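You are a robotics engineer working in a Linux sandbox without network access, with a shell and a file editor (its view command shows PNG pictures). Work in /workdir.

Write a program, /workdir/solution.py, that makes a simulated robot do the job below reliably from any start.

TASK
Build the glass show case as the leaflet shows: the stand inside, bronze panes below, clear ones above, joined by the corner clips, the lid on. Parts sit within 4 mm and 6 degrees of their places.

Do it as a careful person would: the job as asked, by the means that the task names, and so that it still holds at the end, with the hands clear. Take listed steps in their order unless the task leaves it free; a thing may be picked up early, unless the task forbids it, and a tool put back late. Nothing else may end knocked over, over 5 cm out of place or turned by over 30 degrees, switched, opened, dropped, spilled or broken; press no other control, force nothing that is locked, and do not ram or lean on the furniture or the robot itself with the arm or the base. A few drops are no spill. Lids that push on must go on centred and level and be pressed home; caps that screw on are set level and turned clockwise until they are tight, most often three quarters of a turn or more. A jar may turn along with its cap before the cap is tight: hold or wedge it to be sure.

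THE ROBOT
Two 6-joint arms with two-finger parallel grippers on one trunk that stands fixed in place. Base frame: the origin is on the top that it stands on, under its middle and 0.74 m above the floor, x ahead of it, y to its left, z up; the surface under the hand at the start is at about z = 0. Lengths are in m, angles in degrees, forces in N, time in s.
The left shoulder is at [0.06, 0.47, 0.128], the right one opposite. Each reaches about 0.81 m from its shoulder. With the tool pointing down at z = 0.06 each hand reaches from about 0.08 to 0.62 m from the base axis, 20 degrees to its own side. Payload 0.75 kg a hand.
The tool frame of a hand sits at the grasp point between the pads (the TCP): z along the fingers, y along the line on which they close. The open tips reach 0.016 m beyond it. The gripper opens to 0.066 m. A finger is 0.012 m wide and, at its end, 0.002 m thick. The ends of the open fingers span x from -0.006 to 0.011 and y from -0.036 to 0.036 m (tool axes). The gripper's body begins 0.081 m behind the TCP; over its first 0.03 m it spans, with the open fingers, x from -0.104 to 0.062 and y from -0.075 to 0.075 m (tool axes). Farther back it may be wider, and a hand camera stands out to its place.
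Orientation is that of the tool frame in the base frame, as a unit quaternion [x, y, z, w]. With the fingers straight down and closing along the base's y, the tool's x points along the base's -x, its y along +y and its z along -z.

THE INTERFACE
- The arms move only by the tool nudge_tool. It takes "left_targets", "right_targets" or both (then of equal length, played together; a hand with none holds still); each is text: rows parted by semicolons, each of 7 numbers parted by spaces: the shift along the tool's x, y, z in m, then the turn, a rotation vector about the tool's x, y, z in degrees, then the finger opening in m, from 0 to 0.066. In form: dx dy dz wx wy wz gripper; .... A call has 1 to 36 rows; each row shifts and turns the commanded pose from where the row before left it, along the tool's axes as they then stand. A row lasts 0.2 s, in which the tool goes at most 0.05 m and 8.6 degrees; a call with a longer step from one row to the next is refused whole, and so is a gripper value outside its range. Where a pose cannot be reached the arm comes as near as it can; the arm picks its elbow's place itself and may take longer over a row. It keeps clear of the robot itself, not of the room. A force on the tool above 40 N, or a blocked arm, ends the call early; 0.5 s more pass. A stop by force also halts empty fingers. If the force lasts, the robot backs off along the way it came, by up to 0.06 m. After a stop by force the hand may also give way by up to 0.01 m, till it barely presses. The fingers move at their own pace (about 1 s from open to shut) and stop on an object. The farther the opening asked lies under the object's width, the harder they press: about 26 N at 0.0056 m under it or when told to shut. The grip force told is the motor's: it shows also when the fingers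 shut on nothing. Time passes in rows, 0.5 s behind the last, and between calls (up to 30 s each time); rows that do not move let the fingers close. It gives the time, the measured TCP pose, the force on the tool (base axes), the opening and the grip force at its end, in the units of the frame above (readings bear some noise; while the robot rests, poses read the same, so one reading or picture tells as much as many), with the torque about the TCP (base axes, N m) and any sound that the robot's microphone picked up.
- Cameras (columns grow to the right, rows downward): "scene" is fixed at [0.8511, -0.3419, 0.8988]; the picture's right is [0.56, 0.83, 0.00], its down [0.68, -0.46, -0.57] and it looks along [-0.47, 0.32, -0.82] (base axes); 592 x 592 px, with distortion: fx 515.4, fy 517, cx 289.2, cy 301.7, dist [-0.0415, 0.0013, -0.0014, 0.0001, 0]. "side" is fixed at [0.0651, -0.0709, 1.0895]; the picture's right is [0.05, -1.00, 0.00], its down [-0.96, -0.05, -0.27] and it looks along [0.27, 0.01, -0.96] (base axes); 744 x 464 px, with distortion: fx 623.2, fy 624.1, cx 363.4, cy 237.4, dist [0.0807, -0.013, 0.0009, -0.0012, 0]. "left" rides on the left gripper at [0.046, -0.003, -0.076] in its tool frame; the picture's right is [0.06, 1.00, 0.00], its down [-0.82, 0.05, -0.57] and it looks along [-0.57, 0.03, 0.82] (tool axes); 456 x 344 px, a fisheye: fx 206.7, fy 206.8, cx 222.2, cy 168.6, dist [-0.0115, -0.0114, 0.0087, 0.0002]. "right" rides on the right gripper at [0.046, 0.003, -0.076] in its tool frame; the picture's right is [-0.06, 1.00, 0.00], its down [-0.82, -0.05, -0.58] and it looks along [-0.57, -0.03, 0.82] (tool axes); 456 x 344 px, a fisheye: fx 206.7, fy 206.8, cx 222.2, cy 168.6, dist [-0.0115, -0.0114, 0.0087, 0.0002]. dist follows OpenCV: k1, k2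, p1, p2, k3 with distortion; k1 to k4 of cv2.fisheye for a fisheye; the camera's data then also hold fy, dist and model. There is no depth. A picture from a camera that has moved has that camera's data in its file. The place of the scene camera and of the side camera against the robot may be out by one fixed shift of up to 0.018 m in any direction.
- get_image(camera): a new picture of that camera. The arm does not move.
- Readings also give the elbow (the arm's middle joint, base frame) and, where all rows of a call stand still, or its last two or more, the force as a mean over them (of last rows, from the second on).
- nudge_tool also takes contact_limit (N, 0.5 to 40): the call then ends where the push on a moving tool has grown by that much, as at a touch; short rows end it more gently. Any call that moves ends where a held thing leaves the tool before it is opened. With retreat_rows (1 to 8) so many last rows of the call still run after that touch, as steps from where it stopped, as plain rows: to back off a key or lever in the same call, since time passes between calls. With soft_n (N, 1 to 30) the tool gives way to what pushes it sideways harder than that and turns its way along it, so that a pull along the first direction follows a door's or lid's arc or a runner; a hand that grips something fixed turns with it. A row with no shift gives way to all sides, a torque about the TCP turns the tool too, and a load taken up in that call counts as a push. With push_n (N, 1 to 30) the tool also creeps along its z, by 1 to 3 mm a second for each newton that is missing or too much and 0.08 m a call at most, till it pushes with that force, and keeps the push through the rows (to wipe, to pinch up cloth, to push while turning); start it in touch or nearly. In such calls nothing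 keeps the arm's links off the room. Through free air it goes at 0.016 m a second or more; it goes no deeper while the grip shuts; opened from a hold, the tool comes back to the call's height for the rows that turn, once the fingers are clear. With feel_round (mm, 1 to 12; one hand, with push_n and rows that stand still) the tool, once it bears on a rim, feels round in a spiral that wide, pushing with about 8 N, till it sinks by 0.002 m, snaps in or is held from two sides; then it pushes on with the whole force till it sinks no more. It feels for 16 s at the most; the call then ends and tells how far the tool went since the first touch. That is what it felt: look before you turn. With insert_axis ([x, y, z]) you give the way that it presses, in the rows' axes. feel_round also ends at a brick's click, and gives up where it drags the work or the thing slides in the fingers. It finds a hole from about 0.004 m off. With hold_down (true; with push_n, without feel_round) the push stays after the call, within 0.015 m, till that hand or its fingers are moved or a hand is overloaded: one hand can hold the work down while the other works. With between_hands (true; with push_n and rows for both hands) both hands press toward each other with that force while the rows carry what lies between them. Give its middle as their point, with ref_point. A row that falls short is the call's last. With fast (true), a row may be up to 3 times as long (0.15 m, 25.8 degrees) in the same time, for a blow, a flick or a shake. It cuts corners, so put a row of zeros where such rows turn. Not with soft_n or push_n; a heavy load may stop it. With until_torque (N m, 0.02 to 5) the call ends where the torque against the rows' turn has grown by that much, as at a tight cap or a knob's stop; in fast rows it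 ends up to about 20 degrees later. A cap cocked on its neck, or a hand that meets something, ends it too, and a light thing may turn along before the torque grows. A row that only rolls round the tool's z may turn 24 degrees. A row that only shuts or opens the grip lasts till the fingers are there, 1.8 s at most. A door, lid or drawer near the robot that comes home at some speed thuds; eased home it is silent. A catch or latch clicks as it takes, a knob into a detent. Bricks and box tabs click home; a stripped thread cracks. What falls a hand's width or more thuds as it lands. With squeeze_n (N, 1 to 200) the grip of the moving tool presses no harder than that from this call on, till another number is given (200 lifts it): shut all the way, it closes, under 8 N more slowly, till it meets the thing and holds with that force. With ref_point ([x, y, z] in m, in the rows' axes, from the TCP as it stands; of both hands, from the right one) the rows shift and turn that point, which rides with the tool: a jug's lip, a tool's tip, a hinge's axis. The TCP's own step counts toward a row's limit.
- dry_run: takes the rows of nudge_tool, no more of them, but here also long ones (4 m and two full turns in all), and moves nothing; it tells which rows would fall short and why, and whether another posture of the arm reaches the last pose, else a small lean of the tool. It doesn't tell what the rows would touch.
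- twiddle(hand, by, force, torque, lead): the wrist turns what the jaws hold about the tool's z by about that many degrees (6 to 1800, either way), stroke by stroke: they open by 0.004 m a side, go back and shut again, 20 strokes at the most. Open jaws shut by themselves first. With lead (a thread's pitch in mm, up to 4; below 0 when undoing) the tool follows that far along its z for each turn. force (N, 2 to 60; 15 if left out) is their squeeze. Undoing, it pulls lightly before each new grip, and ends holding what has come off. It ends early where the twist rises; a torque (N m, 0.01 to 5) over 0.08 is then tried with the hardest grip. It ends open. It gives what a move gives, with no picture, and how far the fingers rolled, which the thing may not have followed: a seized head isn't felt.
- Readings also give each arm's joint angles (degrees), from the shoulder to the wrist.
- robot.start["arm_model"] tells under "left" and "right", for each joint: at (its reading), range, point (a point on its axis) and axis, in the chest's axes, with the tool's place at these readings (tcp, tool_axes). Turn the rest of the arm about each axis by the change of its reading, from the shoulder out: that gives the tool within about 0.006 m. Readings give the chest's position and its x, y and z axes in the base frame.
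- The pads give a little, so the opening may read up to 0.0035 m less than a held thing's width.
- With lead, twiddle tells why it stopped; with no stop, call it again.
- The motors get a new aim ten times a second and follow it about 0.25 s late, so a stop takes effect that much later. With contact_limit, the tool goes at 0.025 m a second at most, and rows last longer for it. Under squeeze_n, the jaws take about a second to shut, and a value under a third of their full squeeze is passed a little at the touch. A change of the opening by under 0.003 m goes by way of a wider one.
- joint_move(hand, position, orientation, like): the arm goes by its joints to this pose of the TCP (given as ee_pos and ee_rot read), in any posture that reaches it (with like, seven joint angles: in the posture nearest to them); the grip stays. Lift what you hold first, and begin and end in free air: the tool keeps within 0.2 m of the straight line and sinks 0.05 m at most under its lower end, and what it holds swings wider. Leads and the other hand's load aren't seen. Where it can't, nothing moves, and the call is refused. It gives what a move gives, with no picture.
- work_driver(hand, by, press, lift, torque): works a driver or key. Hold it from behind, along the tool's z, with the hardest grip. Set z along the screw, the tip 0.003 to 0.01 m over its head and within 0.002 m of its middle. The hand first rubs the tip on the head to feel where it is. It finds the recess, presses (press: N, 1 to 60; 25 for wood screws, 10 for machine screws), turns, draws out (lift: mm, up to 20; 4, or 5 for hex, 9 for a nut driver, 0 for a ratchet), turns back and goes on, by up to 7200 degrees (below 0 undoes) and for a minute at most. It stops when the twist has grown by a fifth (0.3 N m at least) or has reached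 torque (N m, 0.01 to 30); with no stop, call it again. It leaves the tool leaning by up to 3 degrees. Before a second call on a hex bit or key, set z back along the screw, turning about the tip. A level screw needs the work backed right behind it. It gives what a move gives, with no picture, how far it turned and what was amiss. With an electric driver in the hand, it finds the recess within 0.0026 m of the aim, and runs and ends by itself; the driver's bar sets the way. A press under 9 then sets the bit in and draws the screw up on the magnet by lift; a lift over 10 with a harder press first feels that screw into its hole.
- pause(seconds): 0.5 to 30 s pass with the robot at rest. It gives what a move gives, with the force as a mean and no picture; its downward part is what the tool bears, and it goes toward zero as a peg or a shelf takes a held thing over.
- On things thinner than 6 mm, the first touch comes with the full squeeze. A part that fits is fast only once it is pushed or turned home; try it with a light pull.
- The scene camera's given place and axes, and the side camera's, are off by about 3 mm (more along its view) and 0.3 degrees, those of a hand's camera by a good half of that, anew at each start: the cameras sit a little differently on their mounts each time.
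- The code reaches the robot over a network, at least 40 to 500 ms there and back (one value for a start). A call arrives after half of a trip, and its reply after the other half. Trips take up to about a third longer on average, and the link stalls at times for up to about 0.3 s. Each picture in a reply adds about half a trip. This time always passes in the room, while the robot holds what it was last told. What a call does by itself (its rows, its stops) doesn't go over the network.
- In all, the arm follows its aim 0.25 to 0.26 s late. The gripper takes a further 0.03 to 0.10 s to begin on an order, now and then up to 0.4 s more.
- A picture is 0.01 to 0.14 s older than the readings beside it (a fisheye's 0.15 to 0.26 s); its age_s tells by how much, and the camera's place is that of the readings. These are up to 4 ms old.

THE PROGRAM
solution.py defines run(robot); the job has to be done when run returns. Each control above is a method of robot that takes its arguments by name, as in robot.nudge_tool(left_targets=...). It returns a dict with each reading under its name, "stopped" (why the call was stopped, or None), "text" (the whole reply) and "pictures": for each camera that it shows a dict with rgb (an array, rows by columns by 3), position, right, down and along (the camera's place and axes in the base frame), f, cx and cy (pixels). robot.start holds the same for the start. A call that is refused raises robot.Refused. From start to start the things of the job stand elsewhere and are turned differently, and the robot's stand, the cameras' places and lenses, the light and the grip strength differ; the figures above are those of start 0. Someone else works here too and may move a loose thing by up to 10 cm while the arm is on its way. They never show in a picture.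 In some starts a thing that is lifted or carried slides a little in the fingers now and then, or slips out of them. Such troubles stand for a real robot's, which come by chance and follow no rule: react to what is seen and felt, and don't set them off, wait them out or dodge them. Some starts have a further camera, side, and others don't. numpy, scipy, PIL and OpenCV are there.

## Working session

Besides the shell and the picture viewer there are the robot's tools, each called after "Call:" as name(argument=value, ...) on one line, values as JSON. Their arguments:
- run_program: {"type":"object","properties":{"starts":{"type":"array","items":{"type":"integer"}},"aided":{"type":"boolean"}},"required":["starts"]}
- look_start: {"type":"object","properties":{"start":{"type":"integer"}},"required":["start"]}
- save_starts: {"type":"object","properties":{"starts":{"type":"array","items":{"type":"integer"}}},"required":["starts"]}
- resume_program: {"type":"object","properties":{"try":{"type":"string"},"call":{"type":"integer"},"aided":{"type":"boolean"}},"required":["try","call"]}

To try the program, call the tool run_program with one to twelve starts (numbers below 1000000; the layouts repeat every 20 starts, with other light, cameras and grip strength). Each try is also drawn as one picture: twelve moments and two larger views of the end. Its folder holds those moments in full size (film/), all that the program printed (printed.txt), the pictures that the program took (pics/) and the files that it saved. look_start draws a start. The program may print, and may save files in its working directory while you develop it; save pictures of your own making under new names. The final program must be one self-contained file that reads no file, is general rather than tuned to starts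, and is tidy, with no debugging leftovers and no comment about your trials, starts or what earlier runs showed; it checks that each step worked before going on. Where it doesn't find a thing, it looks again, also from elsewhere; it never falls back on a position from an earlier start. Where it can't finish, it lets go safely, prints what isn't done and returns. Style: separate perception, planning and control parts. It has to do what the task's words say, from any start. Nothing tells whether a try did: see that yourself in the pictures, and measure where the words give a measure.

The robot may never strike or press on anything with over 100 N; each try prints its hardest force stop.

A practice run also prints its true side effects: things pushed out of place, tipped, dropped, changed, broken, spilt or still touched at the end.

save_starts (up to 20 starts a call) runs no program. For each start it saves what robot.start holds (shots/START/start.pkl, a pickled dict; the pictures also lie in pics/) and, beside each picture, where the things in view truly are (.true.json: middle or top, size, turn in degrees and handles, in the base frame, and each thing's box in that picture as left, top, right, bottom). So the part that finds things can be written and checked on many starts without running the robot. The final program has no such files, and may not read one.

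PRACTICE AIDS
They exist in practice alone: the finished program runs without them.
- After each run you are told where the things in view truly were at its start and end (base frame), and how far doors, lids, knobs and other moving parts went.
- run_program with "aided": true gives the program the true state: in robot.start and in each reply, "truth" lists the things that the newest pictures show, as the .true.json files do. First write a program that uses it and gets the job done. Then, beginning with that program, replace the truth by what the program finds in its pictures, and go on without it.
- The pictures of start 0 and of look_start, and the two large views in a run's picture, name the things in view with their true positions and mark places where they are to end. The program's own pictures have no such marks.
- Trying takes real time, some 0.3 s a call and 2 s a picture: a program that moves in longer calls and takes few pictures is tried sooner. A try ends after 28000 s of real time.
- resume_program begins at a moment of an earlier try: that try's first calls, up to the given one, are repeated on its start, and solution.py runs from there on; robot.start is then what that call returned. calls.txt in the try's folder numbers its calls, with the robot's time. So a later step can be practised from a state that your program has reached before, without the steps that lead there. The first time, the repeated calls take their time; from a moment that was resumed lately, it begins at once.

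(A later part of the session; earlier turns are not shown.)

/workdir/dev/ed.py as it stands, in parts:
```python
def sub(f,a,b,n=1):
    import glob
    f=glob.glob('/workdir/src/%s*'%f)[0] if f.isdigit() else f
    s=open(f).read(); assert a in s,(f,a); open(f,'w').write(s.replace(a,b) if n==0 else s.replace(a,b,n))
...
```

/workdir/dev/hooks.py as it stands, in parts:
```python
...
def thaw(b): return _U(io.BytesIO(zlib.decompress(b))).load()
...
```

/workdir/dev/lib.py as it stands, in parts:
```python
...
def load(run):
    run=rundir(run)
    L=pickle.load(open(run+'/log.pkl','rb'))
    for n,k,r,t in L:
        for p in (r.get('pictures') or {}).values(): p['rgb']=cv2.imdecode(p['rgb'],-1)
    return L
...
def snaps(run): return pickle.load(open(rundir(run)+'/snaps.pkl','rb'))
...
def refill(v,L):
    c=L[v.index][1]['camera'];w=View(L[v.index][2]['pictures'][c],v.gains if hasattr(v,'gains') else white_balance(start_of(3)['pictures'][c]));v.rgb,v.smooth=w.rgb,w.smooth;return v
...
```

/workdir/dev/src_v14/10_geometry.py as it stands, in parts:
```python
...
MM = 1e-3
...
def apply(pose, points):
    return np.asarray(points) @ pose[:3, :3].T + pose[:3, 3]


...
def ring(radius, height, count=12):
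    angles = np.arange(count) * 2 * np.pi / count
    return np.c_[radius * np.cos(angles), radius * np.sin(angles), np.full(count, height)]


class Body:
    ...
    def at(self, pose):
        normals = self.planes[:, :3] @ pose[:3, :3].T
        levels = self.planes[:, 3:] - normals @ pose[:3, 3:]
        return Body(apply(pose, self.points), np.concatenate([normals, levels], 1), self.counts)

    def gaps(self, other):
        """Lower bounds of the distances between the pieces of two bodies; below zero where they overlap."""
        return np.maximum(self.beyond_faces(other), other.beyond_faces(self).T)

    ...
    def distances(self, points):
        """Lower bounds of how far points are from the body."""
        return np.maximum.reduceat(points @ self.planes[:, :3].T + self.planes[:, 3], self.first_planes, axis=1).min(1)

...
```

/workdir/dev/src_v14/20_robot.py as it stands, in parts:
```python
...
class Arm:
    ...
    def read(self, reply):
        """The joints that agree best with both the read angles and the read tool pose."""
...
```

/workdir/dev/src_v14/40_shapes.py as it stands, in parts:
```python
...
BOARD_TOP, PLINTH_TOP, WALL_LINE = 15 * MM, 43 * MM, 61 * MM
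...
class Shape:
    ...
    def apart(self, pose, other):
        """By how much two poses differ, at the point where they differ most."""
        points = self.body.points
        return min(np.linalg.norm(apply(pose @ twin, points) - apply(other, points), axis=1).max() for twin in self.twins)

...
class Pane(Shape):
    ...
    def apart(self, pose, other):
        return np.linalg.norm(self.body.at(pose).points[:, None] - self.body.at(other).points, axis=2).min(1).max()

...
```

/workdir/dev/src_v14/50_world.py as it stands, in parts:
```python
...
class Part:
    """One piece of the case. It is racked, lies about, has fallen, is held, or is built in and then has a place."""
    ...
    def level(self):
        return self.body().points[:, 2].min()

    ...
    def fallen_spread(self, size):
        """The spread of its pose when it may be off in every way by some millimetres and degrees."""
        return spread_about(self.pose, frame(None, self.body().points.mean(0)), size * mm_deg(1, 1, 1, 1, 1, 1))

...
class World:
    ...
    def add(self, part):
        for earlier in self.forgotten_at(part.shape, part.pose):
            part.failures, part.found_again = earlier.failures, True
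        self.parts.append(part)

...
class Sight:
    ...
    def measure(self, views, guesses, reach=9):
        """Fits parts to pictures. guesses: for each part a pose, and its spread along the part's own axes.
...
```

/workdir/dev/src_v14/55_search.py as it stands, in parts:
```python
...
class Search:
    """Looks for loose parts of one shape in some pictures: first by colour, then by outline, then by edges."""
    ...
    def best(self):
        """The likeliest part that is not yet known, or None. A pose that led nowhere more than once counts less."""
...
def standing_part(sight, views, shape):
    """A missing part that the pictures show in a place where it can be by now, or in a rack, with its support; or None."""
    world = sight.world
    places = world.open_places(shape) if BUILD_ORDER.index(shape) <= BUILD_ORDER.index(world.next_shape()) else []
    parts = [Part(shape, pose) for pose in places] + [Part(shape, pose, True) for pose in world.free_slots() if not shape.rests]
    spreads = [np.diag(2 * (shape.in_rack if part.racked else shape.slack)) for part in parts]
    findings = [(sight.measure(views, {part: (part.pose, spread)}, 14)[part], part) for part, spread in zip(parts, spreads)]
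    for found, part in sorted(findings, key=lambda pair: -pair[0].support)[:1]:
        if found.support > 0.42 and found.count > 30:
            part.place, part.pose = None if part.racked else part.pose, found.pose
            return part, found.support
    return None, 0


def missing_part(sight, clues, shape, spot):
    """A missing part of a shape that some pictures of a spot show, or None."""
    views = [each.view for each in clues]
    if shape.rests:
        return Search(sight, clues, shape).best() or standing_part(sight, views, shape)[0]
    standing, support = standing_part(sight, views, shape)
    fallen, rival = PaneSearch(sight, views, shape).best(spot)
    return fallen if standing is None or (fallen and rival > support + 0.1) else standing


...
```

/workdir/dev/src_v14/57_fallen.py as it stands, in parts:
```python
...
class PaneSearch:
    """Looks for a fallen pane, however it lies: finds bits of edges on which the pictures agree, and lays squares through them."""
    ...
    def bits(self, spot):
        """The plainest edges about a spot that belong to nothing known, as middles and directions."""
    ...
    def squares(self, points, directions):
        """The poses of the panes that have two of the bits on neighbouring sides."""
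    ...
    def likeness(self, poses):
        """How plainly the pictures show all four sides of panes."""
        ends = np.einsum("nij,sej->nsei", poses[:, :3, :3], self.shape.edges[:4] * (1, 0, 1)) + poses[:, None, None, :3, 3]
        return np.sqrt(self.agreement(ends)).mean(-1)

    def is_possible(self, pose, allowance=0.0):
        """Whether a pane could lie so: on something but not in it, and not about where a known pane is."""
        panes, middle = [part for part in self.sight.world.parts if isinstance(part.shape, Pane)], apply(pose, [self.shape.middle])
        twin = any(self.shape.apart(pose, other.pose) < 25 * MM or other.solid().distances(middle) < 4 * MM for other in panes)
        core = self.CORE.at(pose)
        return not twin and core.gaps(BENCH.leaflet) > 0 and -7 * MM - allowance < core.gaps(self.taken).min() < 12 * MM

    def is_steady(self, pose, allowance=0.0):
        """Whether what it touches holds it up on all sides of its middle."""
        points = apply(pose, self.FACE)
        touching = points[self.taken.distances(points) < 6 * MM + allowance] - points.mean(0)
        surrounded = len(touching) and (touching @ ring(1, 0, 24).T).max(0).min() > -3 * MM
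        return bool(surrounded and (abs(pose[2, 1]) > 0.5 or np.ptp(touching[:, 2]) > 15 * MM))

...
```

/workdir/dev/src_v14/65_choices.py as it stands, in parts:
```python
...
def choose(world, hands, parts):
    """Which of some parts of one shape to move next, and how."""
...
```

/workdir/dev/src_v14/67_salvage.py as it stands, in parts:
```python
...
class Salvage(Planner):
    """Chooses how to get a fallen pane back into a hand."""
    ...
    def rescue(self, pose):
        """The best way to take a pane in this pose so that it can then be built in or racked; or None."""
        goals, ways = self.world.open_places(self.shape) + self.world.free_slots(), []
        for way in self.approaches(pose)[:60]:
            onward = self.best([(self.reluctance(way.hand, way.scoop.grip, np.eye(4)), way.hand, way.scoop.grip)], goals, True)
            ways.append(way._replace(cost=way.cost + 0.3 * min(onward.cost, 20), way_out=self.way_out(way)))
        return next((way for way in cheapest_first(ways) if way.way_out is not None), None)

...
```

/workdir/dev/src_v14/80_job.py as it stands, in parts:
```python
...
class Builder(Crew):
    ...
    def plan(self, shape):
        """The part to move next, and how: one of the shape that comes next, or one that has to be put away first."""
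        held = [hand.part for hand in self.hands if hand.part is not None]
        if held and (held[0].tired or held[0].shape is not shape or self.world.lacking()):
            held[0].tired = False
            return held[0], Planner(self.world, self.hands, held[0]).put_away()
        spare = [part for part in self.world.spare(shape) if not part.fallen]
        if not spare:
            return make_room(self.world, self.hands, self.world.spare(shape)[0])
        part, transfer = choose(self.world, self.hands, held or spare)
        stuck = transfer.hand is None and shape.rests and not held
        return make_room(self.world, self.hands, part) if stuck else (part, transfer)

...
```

```bash
cd /workdir; cat src/40_shapes.py; cat dev/t41.py; cat dev/mk.sh; cat dev/ed.py
```

```text
# ======================================================================================
# The things: their shapes (in mm), their edges as cameras see them, and how they are held and fitted
# ======================================================================================

QUARTERS = [turn(EZ, k * np.pi / 2) for k in range(4)]
NORMALS = np.array([quarter[:3, 0] for quarter in QUARTERS])
BOARD_TOP, PLINTH_TOP, WALL_LINE = 15 * MM, 43 * MM, 61 * MM

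Grip = collections.namedtuple("Grip", "tool width")
Scoop = collections.namedtuple("Scoop", "cost grip tool opening way_in")
Entry = collections.namedtuple("Entry", "touch dip path")


def square(reach, height, length=None):
    """The four sides of a square about the z axis, in the order of NORMALS."""
    length = reach if length is None else length
    return np.array([apply(quarter, [(reach, -length, height), (reach, length, height)]) for quarter in QUARTERS]) * MM


def grips_at(point, closing, approach, tilts, width):
    """Grips on one point, leaning about the closing line, with the camera on either side."""
    ways = [(rot(closing, tilt * DEG) @ approach, side * closing) for tilt in tilts for side in (1, -1)]
    return [Grip(frame(np.c_[np.cross(y, z), y, z], np.array(point) * MM) @ shift(*-PAD), width * MM) for z, y in ways]


def turned_grips(grips, turns):
    return [Grip(pose @ grip.tool, grip.width) for pose in turns for grip in grips]


def resting(body, pose):
    """The pose lowered until the body stands on z = 0, centred over the origin."""
    points = apply(pose, body.points)
    return shift(*-(points.max(0) + points.min(0))[:2] / 2, -points[:, 2].min()) @ pose


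class Bench:
    """What stays put: the table and what is around it, the board with the plinth and the racks, and the leaflet."""

    BOARD = ((-135, 195), (-420, 420), (0, 15))
    plinth = box((-82, 82), (-82, 82), (15, 43))
    racks = union([box((-12, 149), (132 * side, 218 * side), (15, 31)) for side in (1, -1)])
    slotted = union([box(span, (132 * side, 218 * side), (0, 31))
                     for span in ((-12, 2), (8, 44), (50, 86), (92, 128), (134, 149)) for side in (1, -1)])
    leaflet = hull([(x, y, z) for x, z in ((200, 0), (345, 270), (410, 270), (410, 0)) for y in (-570, -95)])
    table = box((-900, 900), (-1200, 1200), (-50, 0))
    walls = union([box((-900, 900), (-800, -608), (0, 1200)), box((420, 600), (-800, 900), (0, 1200)),
                   box((100, 600), (660, 900), (0, 1200))])
    foot = box((-97, 97), (-97, 97), (0, 25))
    fittings = union([foot, plinth, racks, leaflet])
    hiders = union([box(*BOARD), plinth, racks, leaflet])
    ground = union([table, block(*BOARD)])
    body = union([ground, fittings, walls])
    TABLE = np.array([0.385, 0.595])
    RIM = np.array([(195, -420, 15), (195, 420, 15), (-135, 420, 15), (-135, -420, 15)]) * MM

    def marks(self, eye):
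        rim = np.stack([self.RIM, np.roll(self.RIM, -1, 0)], 1)
        toward = NORMALS @ eye.point
        far = toward < (self.RIM * NORMALS).sum(1)
        marks = eye.lines(rim[far], NORMALS[far], cue(TAN, 0.4, -0.8))
        far, near = toward < 0.082, toward > 0.09
        marks += eye.lines(square(82, 43)[far], NORMALS[far], BRIGHTER)
        marks += eye.lines(square(82, 43)[near], NORMALS[near], ANY, 0.2)
        marks += eye.lines(square(82, 25, 56)[near], NORMALS[near], BRIGHTER, 0.2)
        marks += eye.lines(square(54.7, 43), NORMALS, cue(GREEN, 1), 0.3)
        marks += eye.lines(square(64.6, 43, 55), NORMALS, BRIGHTER, 0.3)
        return marks + eye.circle(15.2 * MM, PLINTH_TOP, ANY, 0.5)


class Fingers:
    """The two edges of each finger that the hand's own camera sees against the background."""

    EDGES = np.array([[(-3.36, 0.46, 10.9), (-24.25, 6.26, -46.6)], [(8.36, 2.83, 14.4), (14.2, 15.1, -14.3)]]) * MM
    OUTWARD = np.array([(-1, -1, 0), (0, 1, 1)])

    def __init__(self, width):
        self.edges = self.EDGES + EY * width / 2

    def marks(self, eye):
        mirror = np.array([1, -1, 1])
        return eye.lines([self.edges, self.edges * mirror], np.r_[self.OUTWARD, self.OUTWARD * mirror], BRIGHTER)


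class Lathed:
    """A round brass piece, from the radii and heights of its profile."""

    CUE = cue(BRASS, 0.8, -0.2, 0.4)

    def __init__(self, profile):
        self.profile = np.array(profile, float)
        self.body = self.solid(32)

    def solid(self, count):
        rings = [ring(radius, height, count) for radius, height in self.profile]
        return union([hull(np.r_[low, high]) for low, high in zip(rings, rings[1:])])

    def marks(self, eye):
        bearing, distance = np.arctan2(eye.point[1], eye.point[0]), np.hypot(*eye.point[:2]) / MM
        sides = [[rot(EZ, bearing + side * np.arccos(min(1, low[0] / distance))) @ (low[0], 0, end[1]) for end in (low, high)]
                 for low, high in zip(self.profile, self.profile[1:]) if low[0] == high[0] for side in (1, -1)]
        marks = eye.lines(np.array(sides) * MM, contrast=self.CUE)
        for radius, height in self.profile * MM:
            marks += eye.circle(radius, height, self.CUE)
        return eye.outline(marks, self.body)


class Shape:
    """A kind of part.

    places: its poses in the finished case. twins: the turns that leave it as it is. rests: how it can lie about,
    the way it is built in first. keys: the points that enter first, depth: how far they enter, and binds: how firmly
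    it holds a neighbour along its axes. slack: how far it may be off its place once it is built in. play: how much
    wider than the part the fingers open, and off_centre: how far from the planned point they may hold it.
    """

    opaque = True
    round_grip = False
    twins = [np.eye(4)]
    rests = tints = ()
    depth = 14 * MM
    binds = np.ones(3)
    play, leeway, off_centre = 20 * MM, 1.8 * MM, 7 * MM
    usual_support, swell = 0.38, 0
    in_hand = mm_deg(2, 0.6, 2, 1.5, 3, 1)
    sliding, longest_slide = mm_deg(2, 0, 2, 0, 3, 0), 8

    def apart(self, pose, other):
        """By how much two poses differ, at the point where they differ most."""
        points = self.body.points
        return min(np.linalg.norm(apply(pose @ twin, points) - apply(other, points), axis=1).max() for twin in self.twins)

    def makeshift(self, grip):
        """Whether a grip only serves to set the part down elsewhere or another way up."""
        return grip.width != self.grips[0].width

    def entry(self, attempt):
        """Relative to its place: the pose in which it comes to the opening, how far it dips, and its way on."""
        return Entry(shift(0, 0, self.depth), 7 * MM, [])


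class Stand(Shape):
    """Its origin is the middle of its foot's underside."""

    name = "stand"
    round_grip = True
    lathed = Lathed([(14.7, 0), (14.7, 20), (8, 26), (8, 50), (21.7, 55), (21.7, 67.5)])
    body = union([cylinder(15, 0, 24), cylinder(8, 24, 50, 6), cylinder(22.3, 52, 68)])
    solid = lathed.body
    twins = [turn(EZ, k * 15 * DEG) for k in range(24)]
    places = [shift(0, 0, 27 * MM)]
    depth = 16 * MM
    rests = [np.eye(4), resting(solid, turn(EY, 82.9 * DEG)), resting(solid, turn(EY, np.pi))]
    turns = (10, 360, 10)
    tints, darkest = [BRASS], 0
    grips = turned_grips(grips_at((0, 0, 60), EY, -EZ, (0, 15, 30, 45, 60, 82), 44)
                         + grips_at((0, 0, 57), EY, -EZ, (128, 140), 44) + grips_at((0, 0, 38), EY, -EZ, (64, 83), 16), twins)
    keys = ring(12, 0, 4) * MM
    slack = mm_deg(0.3, 0.3, 0.3, 0.7, 0.7, 0.01)
    swell = 0.5

    def marks(self, eye):
        return self.lathed.marks(eye) + eye.circle(14.7 * MM, 20 * MM, ANY, 0.7) + eye.circle(21.7 * MM, 67.5 * MM, ANY, 0.4)

    def entry(self, attempt):
        """It dips in with one side of its foot and wobbles, so that the hole's rim centres it."""
        def leaning(bearing, back, sunk):
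            heading = turn(EZ, (100 * attempt + bearing) * DEG)
            return heading @ shift(-back * MM, 0, self.depth - sunk * MM) @ turn(EY, 6 * DEG) @ inverse(heading)

        wobble = [leaning(bearing, 0, 3) for bearing in range(0, 241, 60)]
        return Entry(leaning(0, 1, -1.6), 3 * MM, wobble + [shift(0, 0, self.depth - 7.5 * MM)])


class Pane(Shape):
    """Its origin is the middle of its lower edge, its y its normal."""

    opaque = False
    body = solid = box((-54.5, 54.5), (-2.25, 2.25), (0, 109))
    edges = apply(shift(0, 0, 54.5 * MM) @ turn(EX, np.pi / 2), np.r_[square(54.5, 2.25), square(54.5, -2.25)])
    middle = 54.5 * MM * EZ
    twins = QUARTERS[::2]
    grips = turned_grips(grips_at((0, 0, 92), EY, -EZ, (0, 15, 30), 5) + grips_at((5, 0, 95), EY, -EZ, (42,), 5)
                         + grips_at((22, 0, 94), EY, -EZ, (30, 42, 52), 5) + grips_at((36, 0, 93), EY, -EZ, (52, 61, 70), 5), twins)
    keys = np.array([(-54.5, 0, 0), (54.5, 0, 0)]) * MM
    binds = np.array([0.3, 1, 1])
    in_hand = mm_deg(2, 0.4, 2, 0.45, 3, 0.5)
    in_rack = mm_deg(1.2, 0.7, 0.3, 1.4, 0.15, 0.4)
    sliding, longest_slide = mm_deg(5, 0, 5, 0, 2, 0), 18
    usual_support, swell = 0.55, 0.8
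    play, off_centre = 16 * MM, 8.5 * MM

    def __init__(self, name, rim_contrast, quarters, level, depth, slack):
        self.name, self.rim_contrast, self.depth, self.slack = name, rim_contrast, depth * MM, slack
        self.places = [QUARTERS[k] @ shift(0, WALL_LINE, level * MM) for k in quarters]

    def marks(self, eye):
        return eye.outline(eye.lines(self.edges, contrast=self.rim_contrast, weights=0.5), self.body)

    def apart(self, pose, other):
        return np.linalg.norm(self.body.at(pose).points[:, None] - self.body.at(other).points, axis=2).min(1).max()

    def scoops(self):
        """Ways to take a fallen pane by its edge. One finger passes under it; the hand may come at a slant from the +y side."""
        for along, depth, gap, slant in corners((-36, -18, 0, 18, 36), (15, 10), (6, 2.5), (0, 15, 30, 40)):
            opening, slanted = 18 + slant, about(np.array([0, -2.25, 109]) * MM, turn(EX, -slant * DEG))
            cost = (along / 50) ** 2 + 8 / depth + 2 / gap + (slant / 40) ** 2
            for grip in grips_at((along, 0, 109 - depth), EY, -EZ, (-40, -20, 0, 20, 40), 5):
                tool = slanted @ shift(0, (opening / 2 - 2.25 - gap) * MM, 0) @ grip.tool
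                yield Scoop(cost + grip.tool[0, 2] ** 2, grip, tool, opening * MM, unit(tool[:3, 2] - EZ))

    def entry(self, attempt):
        """It goes in with one corner first, slides up to the end of the gap, and then comes level."""
        side, across = (-1) ** attempt, (0, 0, 1.5, -1.5)[attempt % 4] * MM

        def slanted(angle, beyond, sunk):
            corner = shift(side * beyond * MM, across, self.depth - sunk * MM)
            return corner @ about(side * self.keys[1], turn(EY, side * angle * DEG))

        return Entry(slanted(4, -3, 0), 5 * MM, [slanted(4, 2.5, 5), slanted(0, 1.5, 8)])


class PaneEdgeOn:
    """A pane as the hand that holds it sees it: a strip, whose ends tell most about how it lies."""

    ENDS = np.array([[(x, y, z) for y in (-1.6, 1.6)] for x, z in corners((-54.5, 54.5), (0, 109))]) * MM

    def __init__(self, pane):
        self.pane = pane

    def marks(self, eye):
        return self.pane.marks(eye) + eye.outline(eye.lines(self.ENDS, weights=7), self.pane.body)


class Clip(Shape):
    """Its origin is the middle of its post; its slotted arms run along x and y."""

    name = "clip"
    CUE = cue(WHITE, 1, -0.2, 0.25)
    SWAP = frame(np.array([[0.0, 1, 0], [1, 0, 0], [0, 0, -1]]))
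    WALL = [(5.7, 15.5), (4.7, 15.5), (2.8, 11), (2.8, -11), (4.7, -15.5), (5.7, -15.5)]
    arm = union([hull([(x, side * y, z) for x in (5, 23.6) for y, z in wall]) for wall in [WALL] for side in (1, -1)]
                + [box((5, 23.6), (-3, 3), (-1.5, 1.5))])
    solid = union([box((-5.7, 5.7), (-5.7, 5.7), (-15.5, 15.5)), arm, arm.at(SWAP)])
    body = union([box((-5.7, 23.6), (-5.7, 5.7), (-15.5, 15.5)), box((-5.7, 5.7), (-5.7, 23.6), (-15.5, 15.5))])
    twins = [np.eye(4), SWAP]
    places = [quarter @ shift(-WALL_LINE, -WALL_LINE, 138 * MM) for quarter in QUARTERS]
    rests = [resting(body, np.eye(4)), resting(body, turn(EX, np.pi / 2)), resting(body, turn(EX, -np.pi / 2)),
             resting(body, turn(EX, np.pi / 2) @ turn(EZ, -135 * DEG))]
    turns = (360, 360, 360, 360)
    tints, darkest = [GREY], 0.27
    grips = turned_grips(grips_at((17.5, 0, 5), EY, -EZ, (0, 15, 30, 45, 60), 11.4)
                         + grips_at((17.5, 0, -5), EY, EZ, (0, -15, -30, -45, -60), 11.4)
                         + grips_at((17.5, 0, 0), EY, -EX, (0,), 11.4)
                         + grips_at((9, 0, 4), EX, -EZ, (36, 45, 54, 63), 29.3)
                         + grips_at((9, 0, -4), EX, EZ, (-36, -45, -54, -63), 29.3)
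                         + grips_at((7.4, 7.4, 7), unit(EX - EY), -EZ, (38, 45, 54, 63), 41.4)
                         + grips_at((-1.8, -1.8, 0), EZ, unit(EX + EY), (0, 22, 45), 31), twins)
    keys = np.array([(16, 0, -15.5), (0, 16, -15.5)]) * MM
    slack = mm_deg(1.5, 1.5, 0.4, 1, 1, 1)
    play, off_centre = 16 * MM, 4.5 * MM

    def __init__(self):
        walls = np.array([[(y * side, z) for y, z in self.WALL] for side in (1, -1)])
        ends = np.concatenate([np.full((2, 6, 1), 23.6), walls], 2)
        lines = [np.stack([ends, np.roll(ends, 1, 1)], 2), np.stack([ends, ends - (17.9, 0, 0)], 2),
                 [[(x, -5.7, z), (x, 5.7, z)] for x, z in corners((-5.7, 5.7), (-15.5, 15.5))],
                 [[(23.6, -2.8, z), (23.6, 2.8, z)] for z in (-1.5, 1.5)]]
        lines = np.concatenate([np.reshape(group, (-1, 2, 3)) for group in lines]) * MM
        upright = np.array([[(x, x, -15.5), (x, x, 15.5)] for x in (-5.7, 5.7)]) * MM
        self.edges = np.r_[lines, apply(self.SWAP, lines), upright]

    def marks(self, eye):
        return eye.outline(eye.lines(self.edges, contrast=self.CUE), self.solid, creases=0.6)

    def entry(self, attempt):
        """It starts a little outside its place, so that the post clears the panes' ends; later attempts scan around that."""
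        outside = np.array([(1, 1), (1.9, 0.3), (1, 1), (0.3, 1.9), (2.1, 2.1), (-0.2, -0.2)])[attempt % 6] * MM
        return Entry(shift(*-outside, self.depth), 7.5 * MM, [])


class Lid(Shape):
    """Its origin is the middle of its skirt's lower edge."""

    name = "lid"
    round_grip = True
    knob = Lathed([(12, 28), (12, 42.5)])
    plate = union([box((-76, 76), (-76, 76), (8.3, 18)), box((-70.5, 70.5), (-70.5, 70.5), (0, 8.3))])
    body = solid = union([plate, cylinder(12, 18, 43)])
    twins = QUARTERS
    places = [shift(0, 0, 240 * MM)]
    rests = [np.eye(4)]
    turns = (90,)
    tints, darkest = [BROWN, BRASS], 0
    grips = turned_grips(grips_at((0, 0, 34), EY, -EZ, (0, 15, 30, 45), 24), Stand.twins)
    keys = np.array([apply(quarter, (61, 0, 0)) for quarter in QUARTERS]) * MM
    depth = 8 * MM
    slack = mm_deg(2, 2, 0.5, 0.5, 0.5, 1)
    swell = 0.5

    def marks(self, eye):
        edges = eye.lines(np.r_[square(76, 18), square(76, 8.3), square(70.5, 0)], contrast=cue(BROWN, 0.6, 0.5))
        return eye.outline(edges, self.plate) + self.knob.marks(eye)

    def entry(self, attempt):
        """It dips a little, and comes level on the rest of its way."""
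        return Entry(shift(0, 0, self.depth), 5 * MM, [np.eye(4)])


BENCH, STAND, CLIP, LID = Bench(), Stand(), Clip(), Lid()
BRONZE = Pane("bronze pane", cue(AMBER, 1, 0.4, 0.2), (2, 0, 3, 1), 27.3, 15.7, mm_deg(0.5, 0.35, 0.2, 0.3, 0.1, 0.2))
CLEAR = Pane("clear pane", cue(AQUA, 1, 0.15, 0.2), (0, 2, 3, 1), 139, 14.5, mm_deg(1.2, 1.5, 0.4, 1.8, 0.3, 0.7))
BUILD_ORDER = (STAND, BRONZE, CLIP, CLEAR, LID)
RACK_SLOTS = [(shape, shift((5 + 42 * index) * MM, side * 175 * MM, BOARD_TOP) @ turn(EZ, np.pi / 2))
              for shape, side in ((BRONZE, 1), (CLEAR, -1)) for index in range(4)]


exec(open('/workdir/dev/lib.py').read());ROBOT=None
run,tag,*idx=sys.argv[1:];L=load(run)
for t,i,b in snaps(run):
    if t==tag and (not idx or str(i) in idx):
        t0=time.time()
        if tag=='panesearch':
            sight,views,shape,spot=thaw(b);[refill(v,L) for v in views]
            p,m=PaneSearch(sight,views,shape).best(spot)
            print(i,spot,None if p is None else (apply(p.pose,shape.middle)/MM).round(),m)
        else:
            s,p=thaw(b);sal=Salvage(s.world,s.hands,p);r=sal.rescue(p.pose);d=None if r else sal.drag()
            print(i,'rescue %s %.1f slant %.0f'%(r.hand.side,r.cost,r.scoop.opening/MM-18) if r else 'drag' if d else 'NONE',(apply(r.edge@r.scoop.tool,PAD)/MM).round() if r else '','%.0f s'%(time.time()-t0))
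            if not r and not d:
                q,w=make_room(s.world,s.hands,p);print('  room',q.shape.name,(q.pose[:3,3]/MM).round(),w.hand and (w.goal[:3,3]/MM).round())
#!/bin/bash
# usage: mk.sh extra1.py extra2.py ...
cd /workdir; cat src/*.py dev/hooks.py dev/logger.py "$@" > solution.py; python3 -c "
import ast;ast.parse(open('solution.py').read())"
def sub(f,a,b,n=1):
    import glob
    f=glob.glob('/workdir/src/%s*'%f)[0] if f.isdigit() else f
    s=open(f).read(); assert a in s,(f,a); open(f,'w').write(s.replace(a,b) if n==0 else s.replace(a,b,n))
def between(f,a,b,new):
    import glob
    f=glob.glob('/workdir/src/%s*'%f)[0] if f.isdigit() else f
    s=open(f).read();i=s.index(a);j=len(s) if b is None else s.index(b,i);open(f,'w').write(s[:i]+new+s[j:])
```

```bash
cd /workdir; ls runs | tail -30; cat runs/029*577*/printed.txt 2>/dev/null | head -40; cat dev/lib.py; cat dev/hooks.py | head -80
```

```text
027_start514
027_start515
027_start516
027_start518
027_start519
027_start524
028_start530
028_start531
028_start533
028_start535
028_start537
028_start538
028_start539
028_start543
028_start545
028_start547
028_start551
028_start556
029_start560
029_start561
029_start562
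029_start564
029_start565
029_start566
029_start568
029_start569
029_start570
029_start572
029_start574
029_start577
28 DROPPLAN ('clear pane', (1, 2), 'lid')
322   slide 5.0
324   slide 5.0
Setback: the clear pane lay badly in the fingers.
341 PANESEARCH 6 0.70 at 88.9 -171.0 71.6 tilt 0 err -0.1 -0.0 1.6 truetilt 0
350 DROPPED clear pane row 3
Setback: the clear pane slipped out of the right hand.
364 PANESEARCH 6 0.75 at 131.0 -170.9 71.0 tilt 0 err 0.0 0.1 1.0 truetilt 0
398 DROPPED clear pane row 10
Setback: the clear pane slipped out of the right hand.
412 PANESEARCH 6 none
Giving up: dev stop.
Not built in: 1 x lid.
calls 441 real 1664 in calls 1319
import os; os.environ["OMP_NUM_THREADS"]="1"; os.environ["OPENBLAS_NUM_THREADS"]="1"
import glob,pickle,time,sys
for f in sorted(glob.glob('/workdir/src/*.py')): exec(compile(open(f).read(),f,'exec'))
exec(open('/workdir/dev/hooks.py').read())
def save(name,imgs,cols=2):
    h=max(i.shape[0] for i in imgs);w=max(i.shape[1] for i in imgs);rows=(len(imgs)+cols-1)//cols
    W=np.zeros((rows*h,cols*w,3),np.uint8)
    for k,i in enumerate(imgs): W[k//cols*h:k//cols*h+i.shape[0],k%cols*w:k%cols*w+i.shape[1]]=i
    cv2.imwrite(name,W[...,::-1])
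def show(view,fit=None,scale=2,gamma=.7,crop=None,pts=None):
    img=cv2.resize((255*(view.rgb.clip(0,255)/255)**gamma).astype(np.uint8),None,fx=scale,fy=scale,interpolation=cv2.INTER_CUBIC)
    def dot(u,col):
        u=(u+.5)*scale-.5
        if np.abs(u).max()<5000: cv2.circle(img,(int(u[0]*16),int(u[1]*16)),14 if scale>1.5 else 9,col,-1,cv2.LINE_AA,4)
    if fit is not None:
        k=0
        for p in fit.probes:
            n=len(p.points)
            if p.view is view:
                mv=(fit.offsets-fit.misses)[k:k+n,0]; hit=(fit.strengths*np.exp(-.5*(fit.misses/.9)**2))[k:k+n].max(1,initial=0)
                for u,h in zip(p.pixels+mv[:,None]*p.normals,hit): dot(u,(0,80,255) if h>.4 else (255,0,0))
            k+=n
    if pts is not None:
        for u in view.project(pts): dot(u,(255,0,255))
    if crop is not None:
        x0,y0,x1,y1=[int(c*scale) for c in crop]; img=img[max(y0,0):y1,max(x0,0):x1]
    return img
def tool_of(r,h): return frame(Rotation.from_quat(r[h+'_ee_rot']).as_matrix(),r[h+'_ee_pos'])

def load(run):
    run=rundir(run)
    L=pickle.load(open(run+'/log.pkl','rb'))
    for n,k,r,t in L:
        for p in (r.get('pictures') or {}).values(): p['rgb']=cv2.imdecode(p['rgb'],-1)
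    return L
def rectify(v,T,us,vs,step,grid,gamma=.5):
    a,b=np.meshgrid(np.arange(*us,step),np.arange(*vs,step));u=v.project(apply(T,np.stack([a,b,a*0],-1)*MM))
    im=(255*(v.colours(u,v.rgb).clip(0,255)/255)**gamma*v.inside(u,0)[...,None]).astype(np.uint8)
    for g in range(-2000,2000,grid):
        if us[0]<=g<us[1]: c=int((g-us[0])/step);im[::4,c]=(255,0,0);cv2.putText(im,str(g),(c+1,10),0,.35,(255,0,0))
        if vs[0]<=g<vs[1]: c=int((g-vs[0])/step);im[c,::4]=(255,0,0);cv2.putText(im,str(g),(0,c-1),0,.35,(255,0,0))
    return im

import json
def rundir(run):
    if isinstance(run,str) and ':' in run: return '/workdir/runs/%03d_start%s'%(int(run.split(':')[0]),run.split(':')[1])
    return sorted(glob.glob('/workdir/runs/%03d_*'%run))[0] if not isinstance(run,str) else run
def snaps(run): return pickle.load(open(rundir(run)+'/snaps.pkl','rb'))
class Replay:
    def __init__(s,L,i=0): s.L,s.i,s.start=L,i,L[0][2]
    def get_image(s,camera):
        s.i+=1;assert s.L[s.i][0]=='get_image',s.L[s.i][0];return s.L[s.i][2]
def refill(v,L):
    c=L[v.index][1]['camera'];w=View(L[v.index][2]['pictures'][c],v.gains if hasattr(v,'gains') else white_balance(start_of(3)['pictures'][c]));v.rgb,v.smooth=w.rgb,w.smooth;return v
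FITS=[]
wrap(Fit,'__init__',None,lambda s,*a:(FITS.append(s),FITS.__delitem__(slice(0,-20))))
def start_of(n): return pickle.load(open(f'/workdir/shots/{n}/start.pkl','rb'))
def truth_of(n): return [t for f in glob.glob(f'/workdir/shots/{n}/pics/*.true.json') for t in json.load(open(f))['things']]

wrap(Sight,'find_camera',None,lambda s,r,h,v,n:setattr(v,'located',r))
def _calstate(s,d):
    s.__dict__.update(d)
    if 'lessons' not in d:
        I=np.linalg.inv(s.covariance);w,V=np.linalg.eigh(I-np.eye(24));A=(V*np.sqrt(w.clip(1e-6))).T
        s.lessons=list(np.c_[A,np.linalg.solve(A.T,I@s.x)].reshape(4,6,25));s.TOO_ODD=1e9
Calibration.__setstate__=_calstate
import pickle, io, time, traceback, sys, base64, zlib
np.set_printoptions(precision=2, suppress=True, linewidth=200)
U6 = mm_deg(1, 1, 1, 1, 1, 1)
class _P(pickle.Pickler):
    def persistent_id(s, o):
        if isinstance(o, type) and globals().get(o.__name__) is o: return ('g', o.__name__)
        if isinstance(o, Shape): return ('g', [k for k in ('STAND', 'BRONZE', 'CLIP', 'CLEAR', 'LID') if globals()[k] is o][0])
        if o is globals().get('ROBOT', 0): return ('g', 'ROBOT')
        if isinstance(o, np.ndarray) and o.ndim == 3 and o.size > 100000: return ('none',)
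class _U(pickle.Unpickler):
    def persistent_load(s, p): return globals()[p[1]] if p[0] == 'g' else None
def freeze(o):
    f = io.BytesIO(); _P(f, 4).dump(o); return zlib.compress(f.getvalue(), 1)
def thaw(b): return _U(io.BytesIO(zlib.decompress(b))).load()
def wrap(cls, name, before=None, after=None):
    old = getattr(cls, name)
    def new(s, *a, **k):
        if before: before(s, *a)
        r = old(s, *a, **k)
        if after: after(s, r, *a)
        return r
    setattr(cls, name, new)
```

```bash
cd /workdir; python3 - <<'E'
exec(open('dev/ed.py').read())
sub('55','if found.support > 0.42 and found.count > 30:','if found.support > max(Search.CONVINCING, shape.usual_support) and found.count > 30:')
sub('80','''        part, transfer = choose(self.world, self.hands, held or spare)
''','''        in_the_way = [part for part in spare if part.level() > BOARD_TOP + 10 * MM]
        part, transfer = choose(self.world, self.hands, held or in_the_way or spare)
''')
E
cat dev/t44.py; cat runs/029_start574/printed.txt | head -40
```

```text
exec(open('/workdir/dev/lib.py').read());ROBOT=None
np.set_printoptions(suppress=True,precision=1,linewidth=200)
L=load('29:574');S=[(i,b) for t,i,b in snaps('29:574') if t=='panesearch']
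T=[t for l in L[330:400] for t in (l[2].get('truth') or []) if t['name']=='clear pane'];print({str(t['centre'])+str(t.get('turn'))+str(t.get('tilt')) for t in T})
ims=[]
for i,b in S[:2]:
    sight,views,shape,spot=thaw(b);[refill(v,L) for v in views];print(i,spot)
    ims+=[show(v,scale=1.2,pts=np.array([[.067,-.115,.081]])) for v in views[:6:2]]
save('v/a.png',ims,3)
28 DROPPLAN ('clear pane', (1, 2), 'lid')
329 DROPPED clear pane row 6
Setback: the clear pane slipped out of the right hand.
344 PANESEARCH 6 none
356 PANESEARCH 6 none
368 PANESEARCH 6 none
380 PANESEARCH 6 none
392 PANESEARCH 6 none
404 PANESEARCH 6 none
416 PANESEARCH 6 none
428 PANESEARCH 6 none
440 PANESEARCH 6 none
452 PANESEARCH 6 none
464 PANESEARCH 6 none
476 PANESEARCH 6 none
488 PANESEARCH 6 none
500 PANESEARCH 6 none
512 PANESEARCH 6 none
524 PANESEARCH 6 none
536 PANESEARCH 6 none
548 PANESEARCH 6 none
560 PANESEARCH 6 none
572 PANESEARCH 6 none
Giving up: a clear pane cannot be found.
Not built in: 3 x clear pane, 1 x lid.
calls 574 real 3170 in calls 2567
```

View /workdir/v/a.png

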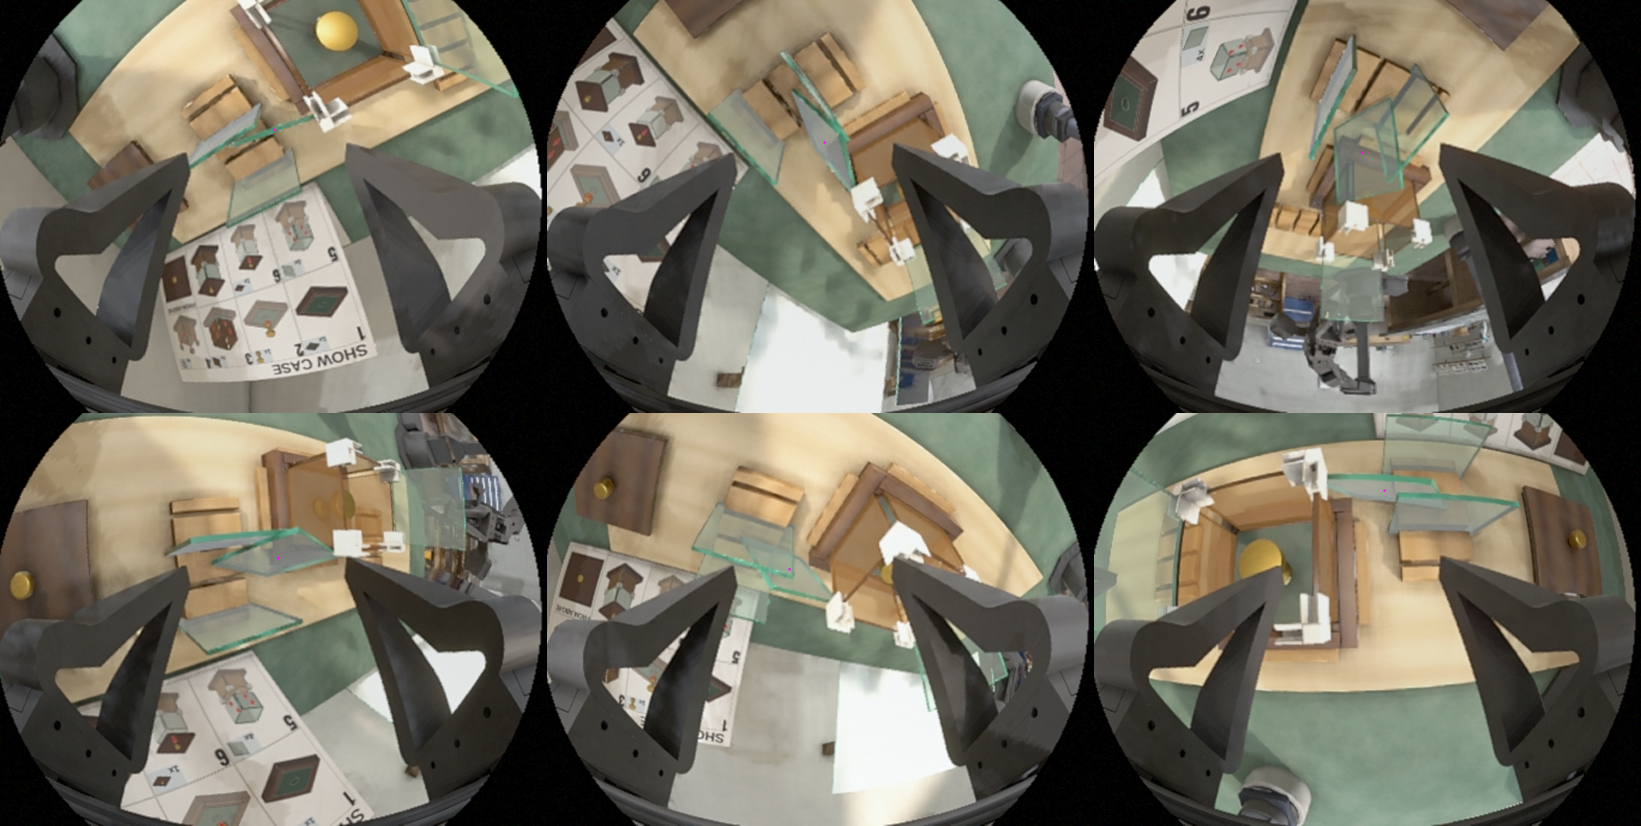

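```bash
cd /workdir; cat > dev/t45.py <<'E'
exec(open('/workdir/dev/lib.py').read());ROBOT=None
np.set_printoptions(suppress=True,precision=1,linewidth=200)
L=load('29:574');S=[(i,b) for t,i,b in snaps('29:574') if t=='panesearch']
for i,b in S[:2]:
    sight,views,shape,spot=thaw(b);[refill(v,L) for v in views];print(i,spot)
    ps=PaneSearch(sight,views,shape)
    poses=ps.squares(*ps.bits(spot));lk=ps.likeness(poses);o=np.argsort(-lk)
    tried=[]
    for k in o[:3000]:
        pose=poses[k];m=apply(pose,shape.middle)
        if np.linalg.norm(m-(.067,-.115,.081))<.015 and all(shape.apart(pose,q)>6*MM for q in tried):
            tried.append(pose)
            part=Part(shape,pose);f=sight.measure(views,{part:(pose,part.fallen_spread(3))},10)[part]
            def d(p):
                core=ps.CORE.at(p);pts=apply(p,ps.FACE);t=pts[ps.taken.distances(pts)<6*MM]-pts.mean(0)
                return 'steady',ps.is_steady(p,4*MM),ps.is_steady(p),'poss',ps.is_possible(p,3*MM),ps.is_possible(p),'gap %.1f'%(core.gaps(ps.taken).min()/MM),'n',len(t),(t@ring(1,0,24).T).max(0).min()/MM if len(t) else None
            print(list(o).index(k),'%.2f'%lk[k],m/MM,pose[:3,1],d(pose),'\n     fit %.2f %d'%(f.support,f.count),apply(f.pose,shape.middle)/MM,d(f.pose))
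            if len(tried)>3:break
    print([(p.shape.name,(p.pose[:3,3]/MM).round()) for p in sight.world.parts if p.racked])
E
python3 dev/t45.py
```

```text
344 [ 0.1 -0.1]
835 0.80 [  69.2 -115.2   85. ] [-0.9  0.2 -0.3] ('steady', True, True, 'poss', np.True_, np.False_, 'gap -7.3', 'n', 42, np.float64(17.126902083516914)) 
     fit 0.78 194 [  66.5 -114.5   81.9] ('steady', True, True, 'poss', np.False_, np.False_, 'gap -11.0', 'n', 69, np.float64(17.65188353602677))
973 0.80 [  67.7 -114.    79.9] [ 0.9 -0.2  0.3] ('steady', True, True, 'poss', np.True_, np.False_, 'gap -8.4', 'n', 68, np.float64(17.532580763196762)) 
     fit 0.78 194 [  66.5 -114.4   81.7] ('steady', True, True, 'poss', np.False_, np.False_, 'gap -11.0', 'n', 69, np.float64(17.626307162026762))
1343 0.79 [  67.2 -112.2   83. ] [-0.9  0.2 -0.4] ('steady', True, True, 'poss', np.False_, np.False_, 'gap -12.1', 'n', 66, np.float64(18.21065635708081)) 
     fit 0.78 184 [  66.6 -114.5   82. ] ('steady', True, True, 'poss', np.False_, np.False_, 'gap -11.1', 'n', 68, np.float64(17.73198176218327))
1702 0.78 [  67.1 -116.1   85. ] [-0.9  0.2 -0.4] ('steady', True, True, 'poss', np.False_, np.False_, 'gap -11.5', 'n', 61, np.float64(16.56405590257625)) 
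     fit 0.78 195 [  66.5 -114.5   81.9] ('steady', True, True, 'poss', np.False_, np.False_, 'gap -11.0', 'n', 69, np.float64(17.640370547822915))
[('clear pane', array([  47., -175.,   15.])), ('clear pane', array([ 131., -175.,   15.]))]
356 [ 0.  -0.1]
1194 0.78 [  66.9 -119.2   79.8] [-0.9  0.2 -0.3] ('steady', True, True, 'poss', np.True_, np.False_, 'gap -9.8', 'n', 73, np.float64(17.713753132187875)) 
     fit 0.69 181 [  66.2 -115.2   82.3] ('steady', True, True, 'poss', np.False_, np.False_, 'gap -11.0', 'n', 71, np.float64(17.412691377151454))
1213 0.78 [  68.9 -113.3   77.8] [-0.9  0.2 -0.3] ('steady', True, True, 'poss', np.True_, np.False_, 'gap -7.8', 'n', 67, np.float64(18.131383567787474)) 
     fit 0.69 182 [  66.3 -115.    82.2] ('steady', True, True, 'poss', np.False_, np.False_, 'gap -10.9', 'n', 69, np.float64(17.445911680263507))
1404 0.77 [  67.2 -114.7   82.3] [ 0.9 -0.2  0.3] ('steady', True, True, 'poss', np.True_, np.False_, 'gap -9.0', 'n', 61, np.float64(16.129843842585444)) 
     fit 0.69 182 [  66.2 -115.1   82.4] ('steady', True, True, 'poss', np.False_, np.False_, 'gap -11.0', 'n', 69, np.float64(17.429314725908945))
1513 0.77 [  68.7 -117.2   77.4] [-0.9  0.2 -0.3] ('steady', True, True, 'poss', np.True_, np.False_, 'gap -7.8', 'n', 70, np.float64(17.742583404333345)) 
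     fit 0.69 182 [  66.3 -115.1   82.2] ('steady', True, True, 'poss', np.False_, np.False_, 'gap -10.9', 'n', 70, np.float64(17.443089228804517))
[('clear pane', array([  47., -175.,   15.])), ('clear pane', array([ 131., -175.,   15.]))]
```

```bash
cd /workdir; python3 - <<'E'
exec(open('dev/ed.py').read())
sub('55','''def missing_part(sight, clues, shape, spot):''','''def note_pushed_panes(sight, views):
    """Takes note of racked panes that a falling one has pushed aside."""
    for part in [part for part in sight.world.parts if part.racked]:
        found = sight.measure(views, {part: (part.pose, np.diag(2 * part.shape.in_rack))}, 14)[part]
        if found.support > part.shape.usual_support and found.count > 80 and part.shape.apart(part.pose, found.pose) > 3 * MM:
            part.pose = found.pose
            sight.world.untouched.discard(part)


def missing_part(sight, clues, shape, spot):''')
sub('55','''    standing, support = standing_part(sight, views, shape)
''','''    note_pushed_panes(sight, views)
    standing, support = standing_part(sight, views, shape)
''')
E
cat > dev/t46.py <<'E'
exec(open('/workdir/dev/lib.py').read());ROBOT=None
np.set_printoptions(suppress=True,precision=1,linewidth=200)
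for run in sys.argv[1:]:
    L=load(run);S=[(i,b) for t,i,b in snaps(run) if t=='panesearch']
    for i,b in S[:4]:
        sight,views,shape,spot=thaw(b);[refill(v,L) for v in views]
        before={p:p.pose.copy() for p in sight.world.parts if p.racked};t0=time.time()
        note_pushed_panes(sight,views)
        ch=[(q[:3,3].round(3)*1000,round(p.shape.apart(q,p.pose)/MM,1)) for p,q in before.items() if not np.allclose(q,p.pose)]
        print(run,i,len(before),ch,'%.1f s'%(time.time()-t0),flush=True)
        if ch:
            T={str(t['centre'])+str(t.get('tilt')) for l in L[i-12:i+1] for t in (l[2].get('truth') or []) if 'pane' in t['name'] and t['centre'][2]<.08 and abs(t['centre'][2]-.0695)<.003};print('   ',T)
            p,m=PaneSearch(sight,views,shape).best(spot)
            print('   found',None if p is None else (apply(p.pose,shape.middle)/MM).round(),m)
            if p is not None and run=='29:574':
                sight.world.add(p);sight.world.unexplored=[];sal=Salvage(sight.world,sight.hands,p);r=sal.rescue(p.pose);print('   rescue',r and (r.hand.side,r.cost,r.scoop.opening))
E
(python3 dev/t46.py 29:574 $(for d in runs/029_start56*; do echo 29:${d##*start}; done) > /tmp/a1.txt 2>&1 &) ; python3 dev/t46.py 29:570 29:572 29:577 $(for d in runs/028_start53*; do echo 28:${d##*start}; done) > /tmp/a2.txt 2>&1; sleep 20; cat /tmp/a1.txt /tmp/a2.txt
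```

```text
29:574 344 2 [(array([  47., -175.,   15.]), np.float64(9.5))] 0.3 s
    {'[0.348, -0.225, 0.07]5', '[0.436, -0.225, 0.07]0'}
   found [  66. -114.   82.] 0.7112255706170723
   rescue None
29:574 356 2 [(array([  47., -175.,   15.]), np.float64(9.0))] 0.3 s
    {'[0.348, -0.225, 0.07]5', '[0.436, -0.225, 0.07]0'}
   found [  66. -115.   82.] 0.6223671057277717
   rescue None
29:574 368 2 [(array([  47., -175.,   15.]), np.float64(9.8))] 0.3 s
    {'[0.348, -0.225, 0.07]5', '[0.436, -0.225, 0.07]0'}
   found [  67. -115.   82.] 0.6370431518183206
   rescue ('right', np.float64(2.205704583730226), np.float64(0.033))
29:574 380 2 [] 0.2 s
29:560 125 6 [(array([ 47., 175.,  15.]), np.float64(9.0)), (array([131., 175.,  15.]), np.float64(9.8))] 0.6 s
    {'[0.441, 0.175, 0.07]6', '[0.348, 0.175, 0.07]5', '[0.352, -0.175, 0.07]0', '[0.394, -0.175, 0.07]0', '[0.31, -0.175, 0.07]0', '[0.436, -0.175, 0.07]0'}
   found None 0.47
29:560 138 6 [(array([ 47., 175.,  15.]), np.float64(7.9)), (array([131., 175.,  15.]), np.float64(10.1))] 0.5 s
29:570 101 6 [] 0.6 s
29:570 125 6 [] 0.5 s
29:570 142 6 [] 0.5 s
29:570 231 5 [] 0.6 s
29:572 73 7 [] 0.6 s
29:572 90 7 [] 0.6 s
29:572 245 4 [] 0.3 s
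29:577 341 2 [] 0.3 s
29:577 364 2 [] 0.3 s
29:577 412 1 [] 0.1 s
28:530 102 6 [] 0.7 s
28:530 197 4 [] 0.4 s
28:530 209 4 [] 0.4 s
28:530 221 4 [] 0.4 s
28:531 70 7 [] 0.8 s
28:531 190 5 [] 0.5 s
28:531 248 4 [] 0.4 s
28:531 260 4 [] 0.3 s
28:533 110 6 [] 0.6 s
28:533 190 4 [] 0.3 s
28:533 202 4 [] 0.3 s
28:535 400 3 [(array([   5., -175.,   15.]), np.float64(9.3))] 0.4 s
    {'[0.256, -0.225, 0.07]5', '[0.386, -0.225, 0.07]0', '[0.344, -0.225, 0.07]0'}
   found [ -31. -302.   29.] 0.6476039253607586
28:538 143 5 [] 0.6 s
28:538 204 4 [] 0.4 s
28:539 97 6 [(array([ 47., 175.,  15.]), np.float64(8.9))] 0.6 s
    {'[0.344, -0.225, 0.07]0', '[0.302, -0.225, 0.07]0', '[0.386, 0.125, 0.07]0', '[0.26, -0.225, 0.07]0', '[0.298, 0.124, 0.07]5', '[0.386, -0.225, 0.07]0'}
   found [152. 294.  18.] 0.600759756012938
28:539 114 6 [] 0.5 s
28:539 130 6 [] 0.5 s
28:539 175 5 [] 0.4 s
```

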